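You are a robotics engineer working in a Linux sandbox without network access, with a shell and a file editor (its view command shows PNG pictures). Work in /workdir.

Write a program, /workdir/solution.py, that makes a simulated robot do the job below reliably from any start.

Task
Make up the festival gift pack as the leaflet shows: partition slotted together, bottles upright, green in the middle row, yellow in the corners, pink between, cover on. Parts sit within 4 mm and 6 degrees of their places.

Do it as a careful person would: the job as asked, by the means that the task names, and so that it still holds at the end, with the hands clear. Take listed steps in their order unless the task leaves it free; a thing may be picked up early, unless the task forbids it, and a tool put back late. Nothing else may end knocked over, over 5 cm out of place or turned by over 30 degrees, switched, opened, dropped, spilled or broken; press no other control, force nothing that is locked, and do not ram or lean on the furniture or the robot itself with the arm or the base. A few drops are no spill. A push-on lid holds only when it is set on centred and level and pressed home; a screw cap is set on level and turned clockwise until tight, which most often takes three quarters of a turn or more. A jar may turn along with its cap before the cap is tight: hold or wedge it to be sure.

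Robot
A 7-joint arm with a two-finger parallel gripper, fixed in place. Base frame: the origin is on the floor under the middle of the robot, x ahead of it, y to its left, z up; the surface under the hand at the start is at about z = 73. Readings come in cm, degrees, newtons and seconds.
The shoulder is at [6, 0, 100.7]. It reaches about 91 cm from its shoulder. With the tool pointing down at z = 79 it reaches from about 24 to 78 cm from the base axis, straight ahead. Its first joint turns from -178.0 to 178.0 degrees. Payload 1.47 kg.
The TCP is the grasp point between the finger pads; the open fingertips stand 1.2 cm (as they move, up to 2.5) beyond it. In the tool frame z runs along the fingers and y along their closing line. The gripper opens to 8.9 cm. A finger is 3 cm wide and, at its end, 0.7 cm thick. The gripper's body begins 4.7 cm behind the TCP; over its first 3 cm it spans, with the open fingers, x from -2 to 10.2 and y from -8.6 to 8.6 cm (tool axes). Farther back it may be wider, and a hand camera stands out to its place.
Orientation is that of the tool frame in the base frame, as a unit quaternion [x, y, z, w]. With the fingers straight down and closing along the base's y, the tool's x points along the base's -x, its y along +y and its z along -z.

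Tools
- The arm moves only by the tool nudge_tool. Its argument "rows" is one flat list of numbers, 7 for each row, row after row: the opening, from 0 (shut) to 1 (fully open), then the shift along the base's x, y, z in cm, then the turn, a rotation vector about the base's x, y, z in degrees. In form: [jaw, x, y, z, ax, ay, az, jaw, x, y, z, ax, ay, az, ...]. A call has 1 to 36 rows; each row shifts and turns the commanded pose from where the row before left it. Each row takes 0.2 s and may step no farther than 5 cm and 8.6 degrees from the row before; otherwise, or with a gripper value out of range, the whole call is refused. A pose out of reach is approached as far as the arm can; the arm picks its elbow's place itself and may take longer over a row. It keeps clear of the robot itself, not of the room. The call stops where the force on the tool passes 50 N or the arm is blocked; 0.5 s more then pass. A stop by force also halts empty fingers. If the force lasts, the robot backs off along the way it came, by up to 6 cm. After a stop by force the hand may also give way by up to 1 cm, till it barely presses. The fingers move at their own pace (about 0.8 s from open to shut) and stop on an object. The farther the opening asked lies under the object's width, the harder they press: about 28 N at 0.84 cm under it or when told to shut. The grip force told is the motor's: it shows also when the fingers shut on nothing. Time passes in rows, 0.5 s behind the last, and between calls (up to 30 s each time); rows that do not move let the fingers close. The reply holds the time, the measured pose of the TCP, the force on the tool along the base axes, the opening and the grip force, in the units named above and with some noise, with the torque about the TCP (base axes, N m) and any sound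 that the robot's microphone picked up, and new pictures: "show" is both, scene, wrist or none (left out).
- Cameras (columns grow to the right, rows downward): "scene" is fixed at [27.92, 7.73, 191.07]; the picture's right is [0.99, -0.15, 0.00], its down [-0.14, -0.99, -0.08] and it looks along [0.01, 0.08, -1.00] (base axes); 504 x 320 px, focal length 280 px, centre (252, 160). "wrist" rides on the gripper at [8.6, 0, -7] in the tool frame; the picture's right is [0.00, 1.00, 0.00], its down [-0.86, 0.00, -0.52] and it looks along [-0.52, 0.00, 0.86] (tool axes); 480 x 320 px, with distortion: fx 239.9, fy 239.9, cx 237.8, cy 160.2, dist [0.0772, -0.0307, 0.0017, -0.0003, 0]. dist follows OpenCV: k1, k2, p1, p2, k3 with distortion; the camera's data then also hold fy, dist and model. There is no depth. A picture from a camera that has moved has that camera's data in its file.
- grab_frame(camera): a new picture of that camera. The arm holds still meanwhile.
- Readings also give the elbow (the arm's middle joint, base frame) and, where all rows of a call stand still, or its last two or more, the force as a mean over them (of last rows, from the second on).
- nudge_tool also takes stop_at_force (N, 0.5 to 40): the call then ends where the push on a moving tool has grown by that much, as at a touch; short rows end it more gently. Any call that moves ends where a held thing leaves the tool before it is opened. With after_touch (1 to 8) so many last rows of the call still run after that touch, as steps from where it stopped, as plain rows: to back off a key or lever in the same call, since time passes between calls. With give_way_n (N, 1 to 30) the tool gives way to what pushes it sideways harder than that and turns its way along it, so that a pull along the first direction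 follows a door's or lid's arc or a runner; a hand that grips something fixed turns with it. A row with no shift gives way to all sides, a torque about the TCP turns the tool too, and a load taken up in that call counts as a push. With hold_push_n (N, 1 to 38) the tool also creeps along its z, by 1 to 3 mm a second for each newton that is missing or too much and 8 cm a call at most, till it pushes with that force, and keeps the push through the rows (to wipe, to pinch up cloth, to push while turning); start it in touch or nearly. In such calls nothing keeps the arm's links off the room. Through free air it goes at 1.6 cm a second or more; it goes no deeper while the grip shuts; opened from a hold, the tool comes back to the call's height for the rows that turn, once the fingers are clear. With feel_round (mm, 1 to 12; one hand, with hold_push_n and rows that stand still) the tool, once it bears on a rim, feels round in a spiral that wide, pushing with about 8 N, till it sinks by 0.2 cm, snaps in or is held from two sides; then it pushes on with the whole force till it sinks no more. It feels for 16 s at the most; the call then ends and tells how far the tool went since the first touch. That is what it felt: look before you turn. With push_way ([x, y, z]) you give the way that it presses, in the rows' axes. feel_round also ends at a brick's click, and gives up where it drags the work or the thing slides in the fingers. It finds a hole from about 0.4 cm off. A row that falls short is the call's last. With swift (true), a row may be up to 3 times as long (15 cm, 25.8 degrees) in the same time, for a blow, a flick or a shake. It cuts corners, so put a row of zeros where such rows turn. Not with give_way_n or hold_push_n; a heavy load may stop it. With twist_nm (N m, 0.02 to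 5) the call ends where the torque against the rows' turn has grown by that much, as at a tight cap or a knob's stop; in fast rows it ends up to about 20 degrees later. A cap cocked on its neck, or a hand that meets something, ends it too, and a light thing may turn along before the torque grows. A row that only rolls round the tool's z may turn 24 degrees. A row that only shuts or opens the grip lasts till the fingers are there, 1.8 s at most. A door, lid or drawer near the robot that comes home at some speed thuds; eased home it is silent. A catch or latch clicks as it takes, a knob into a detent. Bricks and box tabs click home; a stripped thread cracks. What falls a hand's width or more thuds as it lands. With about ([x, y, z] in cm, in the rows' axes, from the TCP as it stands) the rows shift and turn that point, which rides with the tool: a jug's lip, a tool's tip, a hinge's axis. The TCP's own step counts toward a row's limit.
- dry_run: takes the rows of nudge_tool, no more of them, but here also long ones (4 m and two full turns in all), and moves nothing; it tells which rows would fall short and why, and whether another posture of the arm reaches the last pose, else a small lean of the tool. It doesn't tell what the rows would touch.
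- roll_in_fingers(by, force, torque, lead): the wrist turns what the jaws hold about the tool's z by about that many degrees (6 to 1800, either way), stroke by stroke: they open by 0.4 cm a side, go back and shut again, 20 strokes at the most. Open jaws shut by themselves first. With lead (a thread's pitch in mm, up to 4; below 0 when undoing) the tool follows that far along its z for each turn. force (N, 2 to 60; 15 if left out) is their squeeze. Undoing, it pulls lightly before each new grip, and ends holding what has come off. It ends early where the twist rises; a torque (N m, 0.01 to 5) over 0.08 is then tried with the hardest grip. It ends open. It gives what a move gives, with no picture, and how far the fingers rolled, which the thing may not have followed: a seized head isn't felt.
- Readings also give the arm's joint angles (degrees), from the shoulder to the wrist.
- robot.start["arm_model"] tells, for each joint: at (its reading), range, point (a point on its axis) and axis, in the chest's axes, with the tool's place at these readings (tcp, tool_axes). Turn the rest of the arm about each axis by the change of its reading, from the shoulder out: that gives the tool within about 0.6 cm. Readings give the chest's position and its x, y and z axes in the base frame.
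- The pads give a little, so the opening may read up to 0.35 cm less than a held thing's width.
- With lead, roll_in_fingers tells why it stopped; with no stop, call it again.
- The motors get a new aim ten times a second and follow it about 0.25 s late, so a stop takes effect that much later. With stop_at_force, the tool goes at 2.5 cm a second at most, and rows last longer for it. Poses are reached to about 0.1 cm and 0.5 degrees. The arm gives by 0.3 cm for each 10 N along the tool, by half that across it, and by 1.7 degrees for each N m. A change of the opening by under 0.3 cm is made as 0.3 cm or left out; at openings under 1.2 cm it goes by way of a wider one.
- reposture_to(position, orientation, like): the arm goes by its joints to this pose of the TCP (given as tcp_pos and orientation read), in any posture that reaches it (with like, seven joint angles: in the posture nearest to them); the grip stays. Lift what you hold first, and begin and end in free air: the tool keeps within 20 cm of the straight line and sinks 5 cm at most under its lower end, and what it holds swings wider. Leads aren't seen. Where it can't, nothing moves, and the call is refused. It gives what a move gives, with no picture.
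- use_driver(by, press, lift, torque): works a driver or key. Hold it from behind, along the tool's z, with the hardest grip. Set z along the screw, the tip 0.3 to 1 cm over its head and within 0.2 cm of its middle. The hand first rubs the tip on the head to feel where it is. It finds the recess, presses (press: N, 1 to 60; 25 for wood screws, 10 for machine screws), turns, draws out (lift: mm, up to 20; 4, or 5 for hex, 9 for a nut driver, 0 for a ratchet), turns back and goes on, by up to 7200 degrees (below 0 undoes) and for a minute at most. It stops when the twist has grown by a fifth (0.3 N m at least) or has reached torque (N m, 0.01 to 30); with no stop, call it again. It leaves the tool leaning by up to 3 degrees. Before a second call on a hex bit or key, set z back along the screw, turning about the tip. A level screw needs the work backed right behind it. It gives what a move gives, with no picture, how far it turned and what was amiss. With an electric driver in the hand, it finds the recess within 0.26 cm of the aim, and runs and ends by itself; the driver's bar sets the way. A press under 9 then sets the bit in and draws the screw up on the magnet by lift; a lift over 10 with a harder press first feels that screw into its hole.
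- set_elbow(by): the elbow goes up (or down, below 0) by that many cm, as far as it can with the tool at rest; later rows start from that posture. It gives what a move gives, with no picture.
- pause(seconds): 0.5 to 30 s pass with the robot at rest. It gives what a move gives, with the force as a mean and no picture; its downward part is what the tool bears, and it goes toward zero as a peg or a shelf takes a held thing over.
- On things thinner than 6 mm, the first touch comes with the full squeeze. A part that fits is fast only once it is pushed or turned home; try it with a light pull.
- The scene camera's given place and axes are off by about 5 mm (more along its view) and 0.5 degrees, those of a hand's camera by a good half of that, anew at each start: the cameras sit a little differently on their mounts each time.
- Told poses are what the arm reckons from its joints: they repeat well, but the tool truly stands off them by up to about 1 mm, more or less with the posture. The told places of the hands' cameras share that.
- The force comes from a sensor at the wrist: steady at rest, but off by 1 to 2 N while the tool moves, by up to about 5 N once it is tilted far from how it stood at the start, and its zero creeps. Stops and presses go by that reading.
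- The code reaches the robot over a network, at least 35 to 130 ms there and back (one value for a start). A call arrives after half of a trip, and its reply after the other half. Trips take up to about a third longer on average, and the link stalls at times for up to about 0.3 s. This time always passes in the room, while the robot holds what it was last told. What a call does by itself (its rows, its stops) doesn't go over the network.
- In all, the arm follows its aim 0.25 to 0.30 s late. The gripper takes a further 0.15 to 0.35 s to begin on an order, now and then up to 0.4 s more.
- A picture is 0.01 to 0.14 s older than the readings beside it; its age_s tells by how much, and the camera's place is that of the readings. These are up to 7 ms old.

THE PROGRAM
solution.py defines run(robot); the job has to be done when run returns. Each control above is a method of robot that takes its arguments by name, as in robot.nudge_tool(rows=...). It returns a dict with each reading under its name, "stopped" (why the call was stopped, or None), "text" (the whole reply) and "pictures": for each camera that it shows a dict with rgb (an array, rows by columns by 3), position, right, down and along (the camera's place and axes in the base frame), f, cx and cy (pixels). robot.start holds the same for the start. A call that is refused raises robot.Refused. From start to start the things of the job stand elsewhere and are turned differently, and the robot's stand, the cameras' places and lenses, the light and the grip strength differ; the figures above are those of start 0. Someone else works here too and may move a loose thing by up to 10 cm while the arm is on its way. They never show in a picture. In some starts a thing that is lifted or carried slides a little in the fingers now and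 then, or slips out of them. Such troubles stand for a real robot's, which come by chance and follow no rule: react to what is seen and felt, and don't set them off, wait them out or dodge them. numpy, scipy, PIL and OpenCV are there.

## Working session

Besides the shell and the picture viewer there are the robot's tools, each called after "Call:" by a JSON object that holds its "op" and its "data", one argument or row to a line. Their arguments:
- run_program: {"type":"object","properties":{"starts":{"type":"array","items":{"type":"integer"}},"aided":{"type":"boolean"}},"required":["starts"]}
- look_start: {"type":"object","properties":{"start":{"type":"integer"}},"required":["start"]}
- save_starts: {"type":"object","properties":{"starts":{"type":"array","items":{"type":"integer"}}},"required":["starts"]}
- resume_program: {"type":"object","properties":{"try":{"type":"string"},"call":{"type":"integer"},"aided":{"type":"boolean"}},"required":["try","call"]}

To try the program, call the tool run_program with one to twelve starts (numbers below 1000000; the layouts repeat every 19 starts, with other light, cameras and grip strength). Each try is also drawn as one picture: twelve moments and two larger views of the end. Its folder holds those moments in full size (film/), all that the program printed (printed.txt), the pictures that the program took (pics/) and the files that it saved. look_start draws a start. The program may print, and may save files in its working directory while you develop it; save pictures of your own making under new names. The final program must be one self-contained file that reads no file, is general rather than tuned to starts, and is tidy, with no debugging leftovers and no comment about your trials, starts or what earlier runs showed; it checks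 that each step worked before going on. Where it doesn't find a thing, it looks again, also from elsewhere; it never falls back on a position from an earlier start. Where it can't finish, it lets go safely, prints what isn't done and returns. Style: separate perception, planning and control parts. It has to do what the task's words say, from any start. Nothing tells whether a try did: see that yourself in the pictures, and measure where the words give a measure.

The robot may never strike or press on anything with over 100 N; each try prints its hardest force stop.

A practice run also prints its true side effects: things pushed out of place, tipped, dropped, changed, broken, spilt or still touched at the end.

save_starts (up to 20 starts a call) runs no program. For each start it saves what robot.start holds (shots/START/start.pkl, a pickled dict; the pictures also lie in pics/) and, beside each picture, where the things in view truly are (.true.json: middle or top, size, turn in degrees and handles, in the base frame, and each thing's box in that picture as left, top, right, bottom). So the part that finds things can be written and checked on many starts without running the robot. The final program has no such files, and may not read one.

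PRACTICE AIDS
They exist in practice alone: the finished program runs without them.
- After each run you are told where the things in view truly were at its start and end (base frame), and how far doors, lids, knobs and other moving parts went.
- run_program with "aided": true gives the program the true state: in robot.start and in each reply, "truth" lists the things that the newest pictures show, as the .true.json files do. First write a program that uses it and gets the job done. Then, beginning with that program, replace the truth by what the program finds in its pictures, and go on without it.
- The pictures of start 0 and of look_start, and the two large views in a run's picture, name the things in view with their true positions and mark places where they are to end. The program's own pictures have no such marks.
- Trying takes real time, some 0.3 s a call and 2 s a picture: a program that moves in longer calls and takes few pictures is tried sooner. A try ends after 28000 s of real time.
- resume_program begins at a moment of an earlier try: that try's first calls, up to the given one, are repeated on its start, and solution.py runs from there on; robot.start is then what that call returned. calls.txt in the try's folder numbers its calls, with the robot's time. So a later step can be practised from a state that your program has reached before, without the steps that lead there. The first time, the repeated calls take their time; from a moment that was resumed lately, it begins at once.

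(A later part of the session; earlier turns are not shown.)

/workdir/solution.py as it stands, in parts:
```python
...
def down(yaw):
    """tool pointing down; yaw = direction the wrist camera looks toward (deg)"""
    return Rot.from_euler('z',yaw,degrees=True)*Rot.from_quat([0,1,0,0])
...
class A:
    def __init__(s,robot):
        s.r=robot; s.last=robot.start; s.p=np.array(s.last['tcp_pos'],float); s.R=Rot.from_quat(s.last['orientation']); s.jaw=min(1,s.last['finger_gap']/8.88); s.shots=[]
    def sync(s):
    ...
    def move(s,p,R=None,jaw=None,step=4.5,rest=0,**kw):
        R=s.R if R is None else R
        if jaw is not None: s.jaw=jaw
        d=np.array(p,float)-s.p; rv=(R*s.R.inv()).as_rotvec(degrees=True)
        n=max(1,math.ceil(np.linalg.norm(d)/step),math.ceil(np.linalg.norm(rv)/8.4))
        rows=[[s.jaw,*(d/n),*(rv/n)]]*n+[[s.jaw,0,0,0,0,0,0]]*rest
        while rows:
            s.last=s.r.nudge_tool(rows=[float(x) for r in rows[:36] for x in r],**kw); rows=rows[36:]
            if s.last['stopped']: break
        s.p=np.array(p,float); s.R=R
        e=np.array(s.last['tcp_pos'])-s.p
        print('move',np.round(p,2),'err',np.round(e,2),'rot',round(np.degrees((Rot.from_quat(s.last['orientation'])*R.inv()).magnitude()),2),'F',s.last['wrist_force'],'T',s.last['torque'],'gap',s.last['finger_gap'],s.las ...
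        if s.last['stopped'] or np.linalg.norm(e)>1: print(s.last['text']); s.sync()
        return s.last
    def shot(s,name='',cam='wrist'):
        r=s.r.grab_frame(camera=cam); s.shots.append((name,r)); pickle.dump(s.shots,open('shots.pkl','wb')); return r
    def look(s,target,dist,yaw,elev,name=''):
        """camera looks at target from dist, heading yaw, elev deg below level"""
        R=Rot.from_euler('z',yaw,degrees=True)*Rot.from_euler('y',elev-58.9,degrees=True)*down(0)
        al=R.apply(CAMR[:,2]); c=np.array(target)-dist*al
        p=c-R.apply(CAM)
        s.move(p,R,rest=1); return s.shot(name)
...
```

```bash
cd /workdir; cat > xlib.py <<'E'
import numpy as np, pickle, math
from scipy.spatial.transform import Rotation as Rot
from scipy.optimize import least_squares
def down(yaw):
    """tool pointing down; yaw = direction the wrist camera looks toward (deg)"""
    return Rot.from_euler('z',yaw,degrees=True)*Rot.from_quat([0,1,0,0])
CAM=np.array([8.6,0,-7.0]); CAMR=np.array([[0,1,0],[-0.8562,0,-0.5166],[-0.5166,0,0.8562]]).T
class Kin:
    def __init__(s,start):
        m=start['arm_model']; s.q0=np.array(m['at']); o=np.array(start['chest position'])
        s.pt=np.array(m['point'])+o; s.ax=np.array(m['axis']); s.ax/=np.linalg.norm(s.ax,axis=1)[:,None]
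        s.p0=np.array(m['tcp'])+o; s.R0=Rot.from_matrix(np.array(m['tool_axes']).T); s.rng=np.array(m['range'])
    def fk(s,q):
        p=s.p0; R=s.R0
        for i in range(6,-1,-1):
            r=Rot.from_rotvec(s.ax[i]*(q[i]-s.q0[i]),degrees=True); p=s.pt[i]+r.apply(p-s.pt[i]); R=r*R
        return p,R
    def ik(s,p,R):
        az=np.degrees(np.arctan2(p[1],p[0]-6)); x=R.apply([-1,0,0]); h=np.degrees(np.arctan2(x[1],x[0]))
        q7=(az-h)%360-180
        def f(q):
            a,B=s.fk(q); return np.r_[a-p,(B*R.inv()).as_rotvec()*20,q[2]*0.05]
        r=least_squares(f,[az,10,0,100,0,70,q7]); return r.x,np.linalg.norm(r.fun[:6])
class A:
    def __init__(s,robot):
        s.r=robot; s.last=robot.start; s.sync(); s.jaw=min(1,s.last['finger_gap']/8.88); s.shots=[]
        if 'arm_model' in robot.start: s.kin=Kin(robot.start)
    def sync(s):
        s.p=np.array(s.last['tcp_pos'],float); s.R=Rot.from_quat(s.last['orientation'])
    def log(s,w,p,R):
        e=np.array(s.last['tcp_pos'])-p
        print(w,np.round(p,2),'err',np.round(e,2),'rot',round(np.degrees((Rot.from_quat(s.last['orientation'])*R.inv()).magnitude()),2),'F',s.last['wrist_force'],'T',s.last['torque'],'gap',s.last['finger_gap'],s.last['gripper_force'],'t',s.last['time_s'],'q',s.last['joint angles'],s.last['stopped'])
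        extra=[l for l in s.last['text'].split('\n') if l.split(':')[0] not in('time_s','tcp_pos','orientation','wrist_force','torque','finger_gap','gripper_force','joint angles','elbow','chest position','chest axes')]
        if extra: print('   ',extra)
        if s.last['stopped'] or np.linalg.norm(e)>1: s.sync()
    def post(s,p,R):
        q,e=s.kin.ik(np.array(p,float),R); print('ik',q.round(1),e)
        s.last=s.r.reposture_to(position=[float(v) for v in p],orientation=[float(v) for v in R.as_quat()],like=[float(v) for v in q])
        s.p=np.array(p,float); s.R=R; s.log('post',s.p,R)
    def move(s,p=None,R=None,jaw=None,step=4.5,rest=0,name=None,**kw):
        R=s.R if R is None else R
        p=s.p if p is None else np.array(p,float)
        if jaw is not None: s.jaw=jaw
        d=p-s.p; rv=(R*s.R.inv()).as_rotvec(degrees=True)
        n=max(1,math.ceil(np.linalg.norm(d)/step),math.ceil(np.linalg.norm(rv)/8.4))
        rows=[[s.jaw,*(d/n),*(rv/n)]]*n+[[s.jaw,0,0,0,0,0,0]]*rest
        while rows:
            k=dict(kw)
            if name is not None and len(rows)<=36: k.setdefault('show','wrist')
            s.last=s.r.nudge_tool(rows=[float(x) for r in rows[:36] for x in r],**k); rows=rows[36:]
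            if s.last['stopped']: break
        s.p=p; s.R=R; s.log('move '+(name or ''),p,R)
        if name is not None:
            s.shots.append((name,s.last)); pickle.dump(s.shots,open('shots.pkl','wb'))
        return s.last
    def look(s,target,dist,yaw,elev,name='',post=False):
        """camera looks at target from dist, heading yaw, elev deg below level"""
        R=Rot.from_euler('z',yaw,degrees=True)*Rot.from_euler('y',elev-58.9,degrees=True)*down(0)
        al=R.apply(CAMR[:,2]); c=np.array(target)-dist*al
        p=c-R.apply(CAM)
        if post: s.post(p,R)
        return s.move(p,R,rest=2,name=name)
E
cat > e2.py <<'E'
def run(robot):
    a=A(robot)
    a.move([42,22,112])
    a.post([35,35,112],down(225))
    B=[31.3,34.1,78]
    a.look([33,36,73],50,235,85,'survey')
    for yaw,el,d in [(251,59,30),(251,88,26),(206,59,30),(161,59,28),(161,85,24),(116,59,30),(161,45,28),(251,45,28),(296,59,28),(341,59,28),(341,85,24),(251,70,24)]:
        a.look(B,d,yaw,el,'box')
    S=[6.9,53.2,79.8]
    a.move(a.p+[0,0,8])
    for yaw,el,d in [(232,75,28),(232,59,27),(322,59,24),(322,85,22),(142,59,24),(142,85,22)][:4]:
        a.look(S,d,yaw,el,'strips')
    a.look(S,28,232,75,'strips')
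    for yaw,el,d in [(142,59,24),(142,85,22)]:
        a.look(S,d,yaw,el,'strips')
    C=[16.3,65.4,82.8]
    for yaw,el,d in [(190,75,26),(232,85,24),(232,75,20),(277,80,24),(322,75,24)]:
        a.look(C,d,yaw,el,'cover')
    a.move([35,35,110],down(230))
    T=[56,8,86]
    for yaw,el,d in [(190,85,32),(190,59,30),(225,59,28),(135,59,28)]:
        a.look(T,d,yaw,el,'bottles')
    a.move([49.2,1.7,92],down(135),rest=2,name='bottle')
    a.move([49.2,1.7,89],down(135),rest=2,name='bottle')
    a.move([49.2,1.7,95],down(135))
    a.move([31.3,34.1,100],down(225))
    for j in (0.45,0.15,0.0):
        a.move(jaw=j,rest=5,name='jaw')
E
cat xlib.py e2.py > solution.py
```

```text
(no output)
```

Call:
{"op": "run_program", "data": {
  "starts": [0],
  "aided": true
}}

```text
start 0: the program ran to its end; ended at 91 s after 40 calls; force stops 0; side effects: none; picture: runs/004_start0/film.png
truly, at the start (base frame, cm): gift pack base middle [31.3, 34.1, 76.0], turned 71.0 degrees; gift pack cover middle [16.3, 65.4, 79.5], turned -38.0 degrees; long partition strip middle [8.3, 55.0, 76.8], turned -38.0 degrees; long partition strip middle [9.7, 56.8, 76.8], turned -38.0 degrees; short partition strip middle [4.1, 49.6, 76.8], turned -38.0 degrees; short partition strip middle [5.5, 51.4, 76.8], turned -38.0 degrees; short partition strip middle [6.9, 53.2, 76.8], turned -38.0 degrees; mango sherbet bottle middle [49.2, 1.7, 80.0], turned 72.0 degrees; rose sherbet bottle middle [54.8, -4.0, 80.0], turned 63.0 degrees; rose sherbet bottle middle [60.3, 1.3, 80.0], turned 45.0 degrees; mango sherbet bottle middle [54.6, 7.0, 80.0], turned 54.0 degrees; khus sherbet bottle middle [41.6, 7.7, 80.0], turned -62.0 degrees; khus sherbet bottle middle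 [48.9, 14.6, 80.0], turned 51.0 degrees; khus sherbet bottle middle [54.5, 18.0, 80.0], turned 45.0 degrees; khus sherbet bottle middle [59.9, 23.4, 80.0], turned 27.0 degrees; mango sherbet bottle middle [60.1, 12.3, 80.0], turned 36.0 degrees
truly, at the end (base frame, cm): gift pack base middle [31.3, 34.1, 76.0], turned 71.0 degrees; gift pack cover middle [16.3, 65.4, 79.5], turned -38.0 degrees; long partition strip middle [8.3, 55.0, 76.8], turned -38.0 degrees; long partition strip middle [9.7, 56.8, 76.8], turned -38.0 degrees; short partition strip middle [4.1, 49.6, 76.8], turned -38.0 degrees; short partition strip middle [5.5, 51.4, 76.8], turned -38.0 degrees; short partition strip middle [6.9, 53.2, 76.8], turned -38.0 degrees; mango sherbet bottle middle [49.2, 1.7, 80.0], turned 72.0 degrees; rose sherbet bottle middle [54.8, -4.0, 80.0], turned 63.0 degrees; rose sherbet bottle middle [60.3, 1.3, 80.0], turned 45.0 degrees; mango sherbet bottle middle [54.6, 7.0, 80.0], turned 54.0 degrees; khus sherbet bottle middle [41.6, 7.7, 80.0], turned -62.0 degrees; khus sherbet bottle middle [48.9, 14.6, 80.0], turned 51.0 degrees; khus sherbet bottle middle [54.5, 18.0, 80.0], turned 45.0 degrees; khus sherbet bottle middle [59.9, 23.4, 80.0], turned 27.0 degrees; mango sherbet bottle middle [60.1, 12.3, 80.0], turned 36.0 degrees
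"joints allow a turn about the tool's z of: [160.0, -210.0]"]
move bottles [ 60.13  12.13 102.98] err [-0.12 -0.11 -0.16] rot 0.25 F [0.0, -0.2, 0.0] T [0.04, 0.0, 0.0] gap 8.88 0.1 t 73.7 q [-44.5, 49.2, 91.2, 85.0, -49.3, 93.9, -2.3] None
    ['mean force: [-0.08, 0.04, 0.12]', "joints allow a turn about the tool's z of: [200.0, -180.0]"]
move bottles [ 60.13   3.87 102.98] err [-0.1  -0.08 -0.25] rot 0.16 F [0.1, -0.1, 0.0] T [0.01, 0.02, -0.01] gap 8.88 0.1 t 77.0 q [-55.2, 35.6, 81.1, 89.7, -35.5, 85.1, 72.4] None
    ['mean force: [-0.04, -0.07, 0.16]', "joints allow a turn about the tool's z of: [110.0, -260.0]"]
move bottle [49.2  1.7 92. ] err [-0.13 -0.08 -0.23] rot 0.26 F [-0.2, 0.0, 0.3] T [0.01, -0.03, 0.0] gap 8.88 0.0 t 78.8 q [-88.6, 36.1, 100.3, 127.4, -39.7, 66.0, 77.6] None
    ['mean force: [-0.42, 0.02, 0.02]', "joints allow a turn about the tool's z of: [120.0, -270.0]"]
move bottle [49.2  1.7 89. ] err [-0.1  -0.1  -0.23] rot 0.26 F [-0.3, 0.1, 0.4] T [-0.01, -0.05, 0.0] gap 8.88 0.0 t 80.1 q [-85.8, 35.6, 95.0, 129.6, -41.6, 61.3, 78.4] None
    ['mean force: [0.23, 0.18, -0.31]', "joints allow a turn about the tool's z of: [120.0, -270.0]"]
move  [49.2  1.7 95. ] err [-0.1  -0.13 -0.23] rot 0.26 F [0.0, 0.3, 0.0] T [-0.05, 0.01, -0.01] gap 8.88 0.1 t 81.2 q [-90.8, 36.5, 104.7, 124.7, -37.9, 70.5, 76.8] None
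    ["joints allow a turn about the tool's z of: [120.0, -270.0]"]
move  [ 31.3  34.1 100. ] err [-0.13 -0.02 -0.23] rot 0.12 F [0.0, 0.0, 0.0] T [0.0, -0.02, -0.01] gap 8.88 0.1 t 84.1 q [-46.5, 32.7, 113.3, 120.9, -30.8, 75.5, 33.9] None
    ["joints allow a turn about the tool's z of: [160.0, -240.0]"]
move jaw [ 31.3  34.1 100. ] err [-0.15 -0.04 -0.24] rot 0.26 F [0.0, -0.1, 0.4] T [0.01, 0.0, -0.01] gap 4.04 0.0 t 86.7 q [-46.6, 32.8, 113.4, 121.0, -30.9, 75.4, 34.0] None
    ['mean force: [-0.09, -0.12, 0.21]', "joints allow a turn about the tool's z of: [160.0, -240.0]"]
move jaw [ 31.3  34.1 100. ] err [-0.15 -0.04 -0.24] rot 0.26 F [0.0, -0.1, 0.2] T [0.01, 0.0, 0.0] gap 1.32 0.1 t 89.0 q [-46.6, 32.8, 113.4, 121.0, -30.9, 75.4, 34.0] None
    ['mean force: [-0.12, -0.11, 0.23]', "joints allow a turn about the tool's z of: [160.0, -240.0]"]
move jaw [ 31.3  34.1 100. ] err [-0.15 -0.04 -0.24] rot 0.26 F [-0.1, -0.1, 0.1] T [0.01, -0.02, -0.01] gap 0.0 20.1 t 91.3 q [-46.6, 32.8, 113.4, 121.0, -30.9, 75.4, 34.0] None
    ['mean force: [-0.11, -0.13, 0.23]', "joints allow a turn about the tool's z of: [160.0, -240.0]"]
```

```bash
cd /workdir; cat runs/004_start0/printed.txt | cut -c1-230
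```

```text
move  [ 42.  22. 112.] err [-0.04  0.06 -0.02] rot 0.11 F [-0.3, 0.2, -0.3] T [-0.04, -0.04, 0.0] gap 8.88 0.0 t 1.0 q [68.8, -12.2, -32.3, 102.6, -6.5, 87.8, -142.8] None
    ["joints allow a turn about the tool's z of: [320.0, -30.0]"]
ik [50.4 -3.7 -0.  95.9 -0.  87.8  5.4] 1.2777230139812174e-10
post [ 35.  35. 112.] err [-0.02 -0.01 -0.02] rot 0.12 F [0.1, -0.1, 0.2] T [0.03, 0.01, 0.0] gap 8.88 0.0 t 4.8 q [55.1, -3.7, -4.4, 96.0, -0.4, 87.8, 5.6] None
move survey [ 32.84  35.77 112.74] err [ 0.   -0.08 -0.04] rot 0.28 F [-0.6, 1.8, 1.1] T [-0.3, -0.03, -0.1] gap 8.88 0.1 t 6.6 q [50.4, -25.9, 1.7, 125.1, 2.6, 54.7, -4.1] None
    ['mean force: [-0.57, 2.05, 1.34]', "joints allow a turn about the tool's z of: [200.0, -220.0]"]
move box [33.54 40.59 96.7 ] err [-0.06 -0.   -0.03] rot 0.26 F [-0.2, 0.1, -0.1] T [-0.01, -0.03, 0.0] gap 8.88 0.2 t 8.5 q [52.1, 4.0, 3.9, 112.4, -0.4, 63.6, -15.0] None
    ['mean force: [-0.12, 0.21, -0.23]', "joints allow a turn about the tool's z of: [190.0, -160.0]"]
move box [30.26 31.07 93.68] err [-0.05 -0.04 -0.  ] rot 0.15 F [-0.5, 1.7, 0.9] T [-0.29, -0.04, -0.08] gap 8.88 0.1 t 10.4 q [56.9, -28.8, -7.5, 159.7, 17.5, 22.6, -36.2] None
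    ['mean force: [-0.7, 1.52, 1.12]', "joints allow a turn about the tool's z of: [240.0, -200.0]"]
move box [37.47 37.11 96.7 ] err [ 0.01 -0.12 -0.04] rot 0.25 F [-0.5, 0.3, 0.0] T [-0.03, -0.06, 0.0] gap 8.88 0.0 t 13.0 q [41.0, 3.3, 8.9, 113.2, -0.8, 63.7, 24.2] None
    ['mean force: [-0.24, -0.14, 0.2]', "joints allow a turn about the tool's z of: [150.0, -200.0]"]
move box [36.82 32.2  94.98] err [-0.03 -0.01 -0.03] rot 0.27 F [0.0, -0.1, 0.2] T [0.01, 0.01, 0.0] gap 8.88 0.1 t 15.3 q [38.6, -3.7, 7.7, 124.1, 0.3, 59.3, 65.2] None
    ['mean force: [-0.15, 0.08, 0.33]', "joints allow a turn about the tool's z of: [110.0, -240.0]"]
move box [28.89 34.93 91.84] err [-0.03 -0.07 -0.06] rot 0.29 F [-0.7, 1.0, 1.8] T [-0.09, 0.02, -0.05] gap 8.88 0.0 t 17.2 q [44.3, -7.8, 23.5, 136.4, -29.1, 52.8, 104.8] None
    ['mean force: [-0.89, 1.13, 1.74]', "joints allow a turn about the tool's z of: [70.0, -280.0]"]
move box [34.31 27.93 96.7 ] err [-0.03 -0.06 -0.07] rot 0.16 F [-0.4, 0.2, 0.1] T [-0.03, -0.06, -0.01] gap 8.88 0.1 t 19.7 q [35.2, -13.7, 8.8, 131.3, 2.2, 62.4, 106.6] None
    ['mean force: [-0.37, -0.07, 0.17]', "joints allow a turn about the tool's z of: [70.0, -290.0]"]
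move box [40.54 30.92 93.07] err [-0.06 -0.02 -0.1 ] rot 0.28 F [-0.3, -0.4, -1.0] T [0.07, -0.01, -0.03] gap 8.88 0.1 t 21.9 q [33.8, 6.7, 2.9, 114.5, 12.2, 67.2, 50.3] None
    ['mean force: [-0.06, -0.26, -0.93]', "joints allow a turn about the tool's z of: [120.0, -220.0]"]
move box [34.48 43.34 93.07] err [-0.04  0.   -0.11] rot 0.2 F [-0.4, -1.0, 0.0] T [0.15, -0.06, 0.0] gap 8.88 0.0 t 25.2 q [46.3, 22.6, 14.3, 92.4, -8.1, 79.5, -8.2] None
    ['mean force: [-0.17, -0.7, -0.05]', "joints allow a turn about the tool's z of: [190.0, -200.0]"]
move box [28.74 39.34 94.98] err [-0.06 -0.09 -0.07] rot 0.36 F [-0.2, 0.0, 0.3] T [0.0, -0.03, -0.01] gap 8.88 0.0 t 27.4 q [40.5, -2.1, 19.3, 122.3, 0.7, 59.6, -56.3] None
    ['mean force: [-0.29, -0.04, 0.19]', "joints allow a turn about the tool's z of: [230.0, -110.0]"]
move box [25.78 36.   94.98] err [-0.07 -0.05 -0.12] rot 0.26 F [-0.4, 0.1, -0.1] T [-0.02, -0.05, -0.01] gap 8.88 0.2 t 29.7 q [43.1, -10.6, 17.3, 131.0, 3.8, 59.2, -102.6] None
    ['mean force: [-0.32, -0.01, 0.13]', "joints allow a turn about the tool's z of: [300.0, -70.0]"]
move box [33.71 33.27 91.84] err [-0.08 -0.05 -0.06] rot 0.09 F [-0.1, -0.8, -1.5] T [0.13, 0.08, -0.05] gap 8.88 0.0 t 31.6 q [34.5, 6.1, 4.9, 118.5, 22.6, 71.1, -131.9] None
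    ['mean force: [0.05, -0.64, -1.55]', "joints allow a turn about the tool's z of: [310.0, -40.0]"]
move box [31.66 35.16 92.03] err [-0.07 -0.05 -0.11] rot 0.19 F [-0.4, 0.6, 0.5] T [-0.11, -0.05, -0.02] gap 8.88 0.1 t 34.9 q [33.4, -10.6, 18.9, 139.2, 10.7, 40.8, -26.0] None
    ['mean force: [-0.32, 0.66, 0.47]', "joints allow a turn about the tool's z of: [220.0, -150.0]"]
move  [ 31.66  35.16 100.03] err [-0.11 -0.07 -0.04] rot 0.17 F [-0.3, 1.3, 0.4] T [-0.19, -0.04, -0.03] gap 8.88 0.0 t 36.0 q [33.2, -16.6, 17.6, 130.7, 10.8, 55.1, -25.8] None
    ["joints allow a turn about the tool's z of: [220.0, -160.0]"]
move strips [ 7.47 53.93 97.73] err [-0.11 -0.09 -0.12] rot 0.3 F [-0.4, 1.6, 1.0] T [-0.25, -0.03, -0.05] gap 8.88 0.1 t 38.4 q [41.4, 6.5, 52.3, 114.5, -20.3, 50.6, 52.5] None
    ['mean force: [-0.7, 1.71, 0.83]', "joints allow a turn about the tool's z of: [120.0, -250.0]"]
move strips [10.18 57.39 95.93] err [-0.11 -0.06 -0.08] rot 0.16 F [-0.2, 0.1, 0.2] T [-0.01, -0.03, -0.01] gap 8.88 0.1 t 39.9 q [49.2, 27.1, 46.0, 91.1, -20.4, 70.3, 46.9] None
    ['mean force: [-0.1, 0.24, 0.34]', "joints allow a turn about the tool's z of: [140.0, -240.0]"]
move strips [ 3.93 55.52 93.36] err [-0.18 -0.11 -0.07] rot 0.21 F [-0.2, 0.1, 0.3] T [-0.01, -0.02, 0.0] gap 8.88 0.1 t 43.2 q [40.9, 32.6, 63.6, 98.4, -30.9, 68.8, -29.3] None
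    ['mean force: [-0.3, 0.11, 0.19]', "joints allow a turn about the tool's z of: [220.0, -160.0]"]
move strips [ 9.05 51.52 91.65] err [-0.17 -0.09 -0.05] rot 0.29 F [-0.1, 0.2, -1.4] T [0.03, 0.05, 0.0] gap 8.88 0.0 t 45.0 q [0.0, 36.3, 85.2, 125.7, -21.1, 38.7, -47.2] None
    ['mean force: [-0.12, -0.16, -1.1]', "joints allow a turn about the tool's z of: [250.0, -150.0]"]
move strips [ 7.47 53.93 97.73] err [-0.06 -0.04 -0.13] rot 0.52 F [-0.5, 1.3, 0.9] T [-0.22, -0.05, -0.05] gap 8.88 0.0 t 48.3 q [27.9, 10.4, 67.6, 114.0, -26.4, 52.3, 56.7] None
    ['mean force: [-0.44, 1.14, 0.93]', "joints allow a turn about the tool's z of: [120.0, -250.0]"]
move strips [ 9.87 50.88 93.36] err [-0.07 -0.15 -0.11] rot 0.08 F [-0.4, 0.3, 0.4] T [-0.05, -0.05, 0.0] gap 8.88 0.1 t 51.6 q [38.6, 14.2, 50.8, 111.2, -12.7, 60.4, 132.9] None
    ['mean force: [-0.27, 0.17, 0.2]', "joints allow a turn about the tool's z of: [40.0, -340.0]"]
move strips [ 4.75 54.88 91.65] err [-0.08 -0.12 -0.15] rot 0.08 F [-0.7, 0.6, 1.5] T [-0.03, -0.01, 0.0] gap 8.88 0.0 t 53.5 q [72.2, 39.5, 39.7, 77.6, -37.6, 94.8, 152.8] None
    ['mean force: [-0.55, 0.64, 1.78]', "joints allow a turn about the tool's z of: [20.0, -340.0]"]
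move cover [16.7  65.47 98.8 ] err [-0.09 -0.07 -0.15] rot 0.33 F [-0.8, 1.1, 1.3] T [-0.16, -0.05, -0.06] gap 8.88 0.1 t 55.7 q [60.3, 43.9, 46.1, 63.1, -46.3, 84.2, 92.3] None
    ['mean force: [-0.46, 1.44, 1.35]', "joints allow a turn about the tool's z of: [90.0, -270.0]"]
move cover [14.73 63.39 96.64] err [-0.13 -0.09 -0.13] rot 0.36 F [-0.8, 2.0, 1.3] T [-0.33, -0.05, -0.13] gap 8.88 0.0 t 58.0 q [38.6, 30.4, 57.9, 98.8, -54.1, 52.8, 66.2] None
    ['mean force: [-0.89, 2.07, 1.35]', "joints allow a turn about the tool's z of: [120.0, -250.0]"]
move cover [15.6  64.5  93.01] err [-0.1  -0.05 -0.18] rot 0.32 F [-0.5, 1.3, 0.7] T [-0.21, -0.05, -0.05] gap 8.88 0.0 t 59.5 q [42.9, 40.2, 55.8, 88.6, -49.3, 60.4, 59.0] None
    ['mean force: [-0.4, 1.33, 0.68]', "joints allow a turn about the tool's z of: [130.0, -240.0]"]
move cover [16.46 64.08 96.81] err [-0.1  -0.11 -0.16] rot 0.29 F [-0.5, 0.7, -0.1] T [-0.1, -0.06, -0.03] gap 8.88 0.1 t 61.7 q [24.4, 45.4, 73.7, 94.3, -48.6, 54.4, 10.3] None
    ['mean force: [-0.13, 0.89, -0.02]', "joints allow a turn about the tool's z of: [190.0, -190.0]"]
move cover [16.38 65.33 96.87] err [-0.12 -0.08 -0.26] rot 0.2 F [0.1, 0.0, -0.9] T [0.01, 0.04, 0.0] gap 8.88 0.0 t 64.0 q [35.0, 57.9, 76.1, 71.7, -44.5, 76.2, -41.3] None
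    ['mean force: [0.11, -0.18, -0.81]', "joints allow a turn about the tool's z of: [240.0, -140.0]"]
move  [ 35.  35. 110.] err [-0.16 -0.12 -0.22] rot 0.15 F [-0.2, 0.5, 0.0] T [-0.07, -0.02, 0.0] gap 8.88 0.1 t 67.1 q [-39.9, 26.8, 108.7, 99.6, -25.1, 89.7, 21.1] None
    ["joints allow a turn about the tool's z of: [170.0, -230.0]"]
move bottles [ 54.18   7.68 107.81] err [-0.07 -0.2  -0.2 ] rot 0.26 F [-0.9, 1.8, 2.2] T [-0.25, 0.02, -0.13] gap 8.88 0.1 t 69.8 q [-87.2, 51.6, 120.9, 122.0, -58.2, 69.7, 38.6] None
    ['mean force: [-0.45, 1.32, 2.0]', "joints allow a turn about the tool's z of: [160.0, -220.0]"]
move bottles [ 62.76   9.19 104.7 ] err [-0.13 -0.16 -0.21] rot 0.29 F [0.1, 0.1, 0.2] T [-0.02, 0.01, 0.0] gap 8.88 0.1 t 71.6 q [-41.0, 45.2, 83.0, 76.6, -44.8, 94.3, 24.6] None
    ['mean force: [0.3, -0.15, 0.19]', "joints allow a turn about the tool's z of: [160.0, -210.0]"]
move bottles [ 60.13  12.13 102.98] err [-0.12 -0.11 -0.16] rot 0.25 F [0.0, -0.2, 0.0] T [0.04, 0.0, 0.0] gap 8.88 0.1 t 73.7 q [-44.5, 49.2, 91.2, 85.0, -49.3, 93.9, -2.3] None
    ['mean force: [-0.08, 0.04, 0.12]', "joints allow a turn about the tool's z of: [200.0, -180.0]"]
move bottles [ 60.13   3.87 102.98] err [-0.1  -0.08 -0.25] rot 0.16 F [0.1, -0.1, 0.0] T [0.01, 0.02, -0.01] gap 8.88 0.1 t 77.0 q [-55.2, 35.6, 81.1, 89.7, -35.5, 85.1, 72.4] None
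    ['mean force: [-0.04, -0.07, 0.16]', "joints allow a turn about the tool's z of: [110.0, -260.0]"]
move bottle [49.2  1.7 92. ] err [-0.13 -0.08 -0.23] rot 0.26 F [-0.2, 0.0, 0.3] T [0.01, -0.03, 0.0] gap 8.88 0.0 t 78.8 q [-88.6, 36.1, 100.3, 127.4, -39.7, 66.0, 77.6] None
    ['mean force: [-0.42, 0.02, 0.02]', "joints allow a turn about the tool's z of: [120.0, -270.0]"]
move bottle [49.2  1.7 89. ] err [-0.1  -0.1  -0.23] rot 0.26 F [-0.3, 0.1, 0.4] T [-0.01, -0.05, 0.0] gap 8.88 0.0 t 80.1 q [-85.8, 35.6, 95.0, 129.6, -41.6, 61.3, 78.4] None
    ['mean force: [0.23, 0.18, -0.31]', "joints allow a turn about the tool's z of: [120.0, -270.0]"]
move  [49.2  1.7 95. ] err [-0.1  -0.13 -0.23] rot 0.26 F [0.0, 0.3, 0.0] T [-0.05, 0.01, -0.01] gap 8.88 0.1 t 81.2 q [-90.8, 36.5, 104.7, 124.7, -37.9, 70.5, 76.8] None
    ["joints allow a turn about the tool's z of: [120.0, -270.0]"]
move  [ 31.3  34.1 100. ] err [-0.13 -0.02 -0.23] rot 0.12 F [0.0, 0.0, 0.0] T [0.0, -0.02, -0.01] gap 8.88 0.1 t 84.1 q [-46.5, 32.7, 113.3, 120.9, -30.8, 75.5, 33.9] None
    ["joints allow a turn about the tool's z of: [160.0, -240.0]"]
move jaw [ 31.3  34.1 100. ] err [-0.15 -0.04 -0.24] rot 0.26 F [0.0, -0.1, 0.4] T [0.01, 0.0, -0.01] gap 4.04 0.0 t 86.7 q [-46.6, 32.8, 113.4, 121.0, -30.9, 75.4, 34.0] None
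    ['mean force: [-0.09, -0.12, 0.21]', "joints allow a turn about the tool's z of: [160.0, -240.0]"]
move jaw [ 31.3  34.1 100. ] err [-0.15 -0.04 -0.24] rot 0.26 F [0.0, -0.1, 0.2] T [0.01, 0.0, 0.0] gap 1.32 0.1 t 89.0 q [-46.6, 32.8, 113.4, 121.0, -30.9, 75.4, 34.0] None
    ['mean force: [-0.12, -0.11, 0.23]', "joints allow a turn about the tool's z of: [160.0, -240.0]"]
move jaw [ 31.3  34.1 100. ] err [-0.15 -0.04 -0.24] rot 0.26 F [-0.1, -0.1, 0.1] T [0.01, -0.02, -0.01] gap 0.0 20.1 t 91.3 q [-46.6, 32.8, 113.4, 121.0, -30.9, 75.4, 34.0] None
    ['mean force: [-0.11, -0.13, 0.23]', "joints allow a turn about the tool's z of: [160.0, -240.0]"]
```

```bash
cd /workdir; python3 - <<'E'
import pickle,numpy as np,cv2
from scipy.spatial.transform import Rotation as Rot
S=pickle.load(open('/workdir/runs/004_start0/shots.pkl','rb'))
ims=[]
for k,(n,r) in enumerate(S):
    p=r['pictures']['wrist']; R=Rot.from_quat(r['orientation'])
    if k%3==0: print(k,n,R.inv().apply(p['position']-np.array(r['tcp_pos'])).round(3),R.inv().apply(p['along']).round(4),R.inv().apply(p['right']).round(4))
    im=p['rgb'][...,::-1].copy(); cv2.putText(im,str(k),(5,20),0,0.7,(255,255,255),2); ims.append(im)
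print(len(ims))
while len(ims)%4: ims.append(ims[0]*0)
M=np.vstack([np.hstack(ims[i:i+4]) for i in range(0,len(ims),4)])
cv2.imwrite('v/a.png',M[:320*4]);cv2.imwrite('v/b.png',M[320*4:])
E
```

```text
0 survey [ 8.597  0.105 -6.964] [-5.182e-01  4.000e-04  8.553e-01] [-1.1000e-03  1.0001e+00 -9.0000e-04]
3 box [ 8.666  0.095 -6.951] [-0.5181 -0.0009  0.8554] [-8.e-04  1.e+00  5.e-04]
6 box [ 8.704 -0.032 -6.966] [-0.5173 -0.001   0.8558] [-8.e-04  1.e+00  8.e-04]
9 box [ 8.522  0.038 -6.99 ] [-5.158e-01 -8.000e-04  8.567e-01] [-7.0000e-04  1.0001e+00  6.0000e-04]
12 box [ 8.567  0.09  -6.973] [-5.161e-01  6.000e-04  8.565e-01] [-8.0e-04  1.0e+00 -1.1e-03]
15 strips [ 8.538  0.024 -6.973] [-0.517 -0.001  0.856] [-2.7e-03  1.0e+00 -5.0e-04]
18 strips [ 8.713 -0.022 -6.954] [-5.17e-01 -1.00e-04  8.56e-01] [5.e-04 1.e+00 3.e-04]
21 cover [ 8.606  0.091 -6.951] [-5.161e-01 -8.000e-04  8.566e-01] [7.0000e-04 1.0001e+00 1.4000e-03]
24 cover [ 8.523 -0.02  -7.036] [-5.167e-01  4.000e-04  8.562e-01] [-5.e-04  1.e+00 -8.e-04]
27 bottles [ 8.621  0.129 -6.975] [-0.5164 -0.001   0.8563] [-1.8e-03  1.0e+00  1.0e-04]
30 bottle [ 8.743e+00 -2.000e-03 -6.981e+00] [-0.518  -0.      0.8554] [1.e-04 1.e+00 0.e+00]
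33 jaw [ 8.622  0.111 -6.961] [-5.17e-01  3.00e-04  8.56e-01] [ 2.e-04  1.e+00 -3.e-04]
34
```

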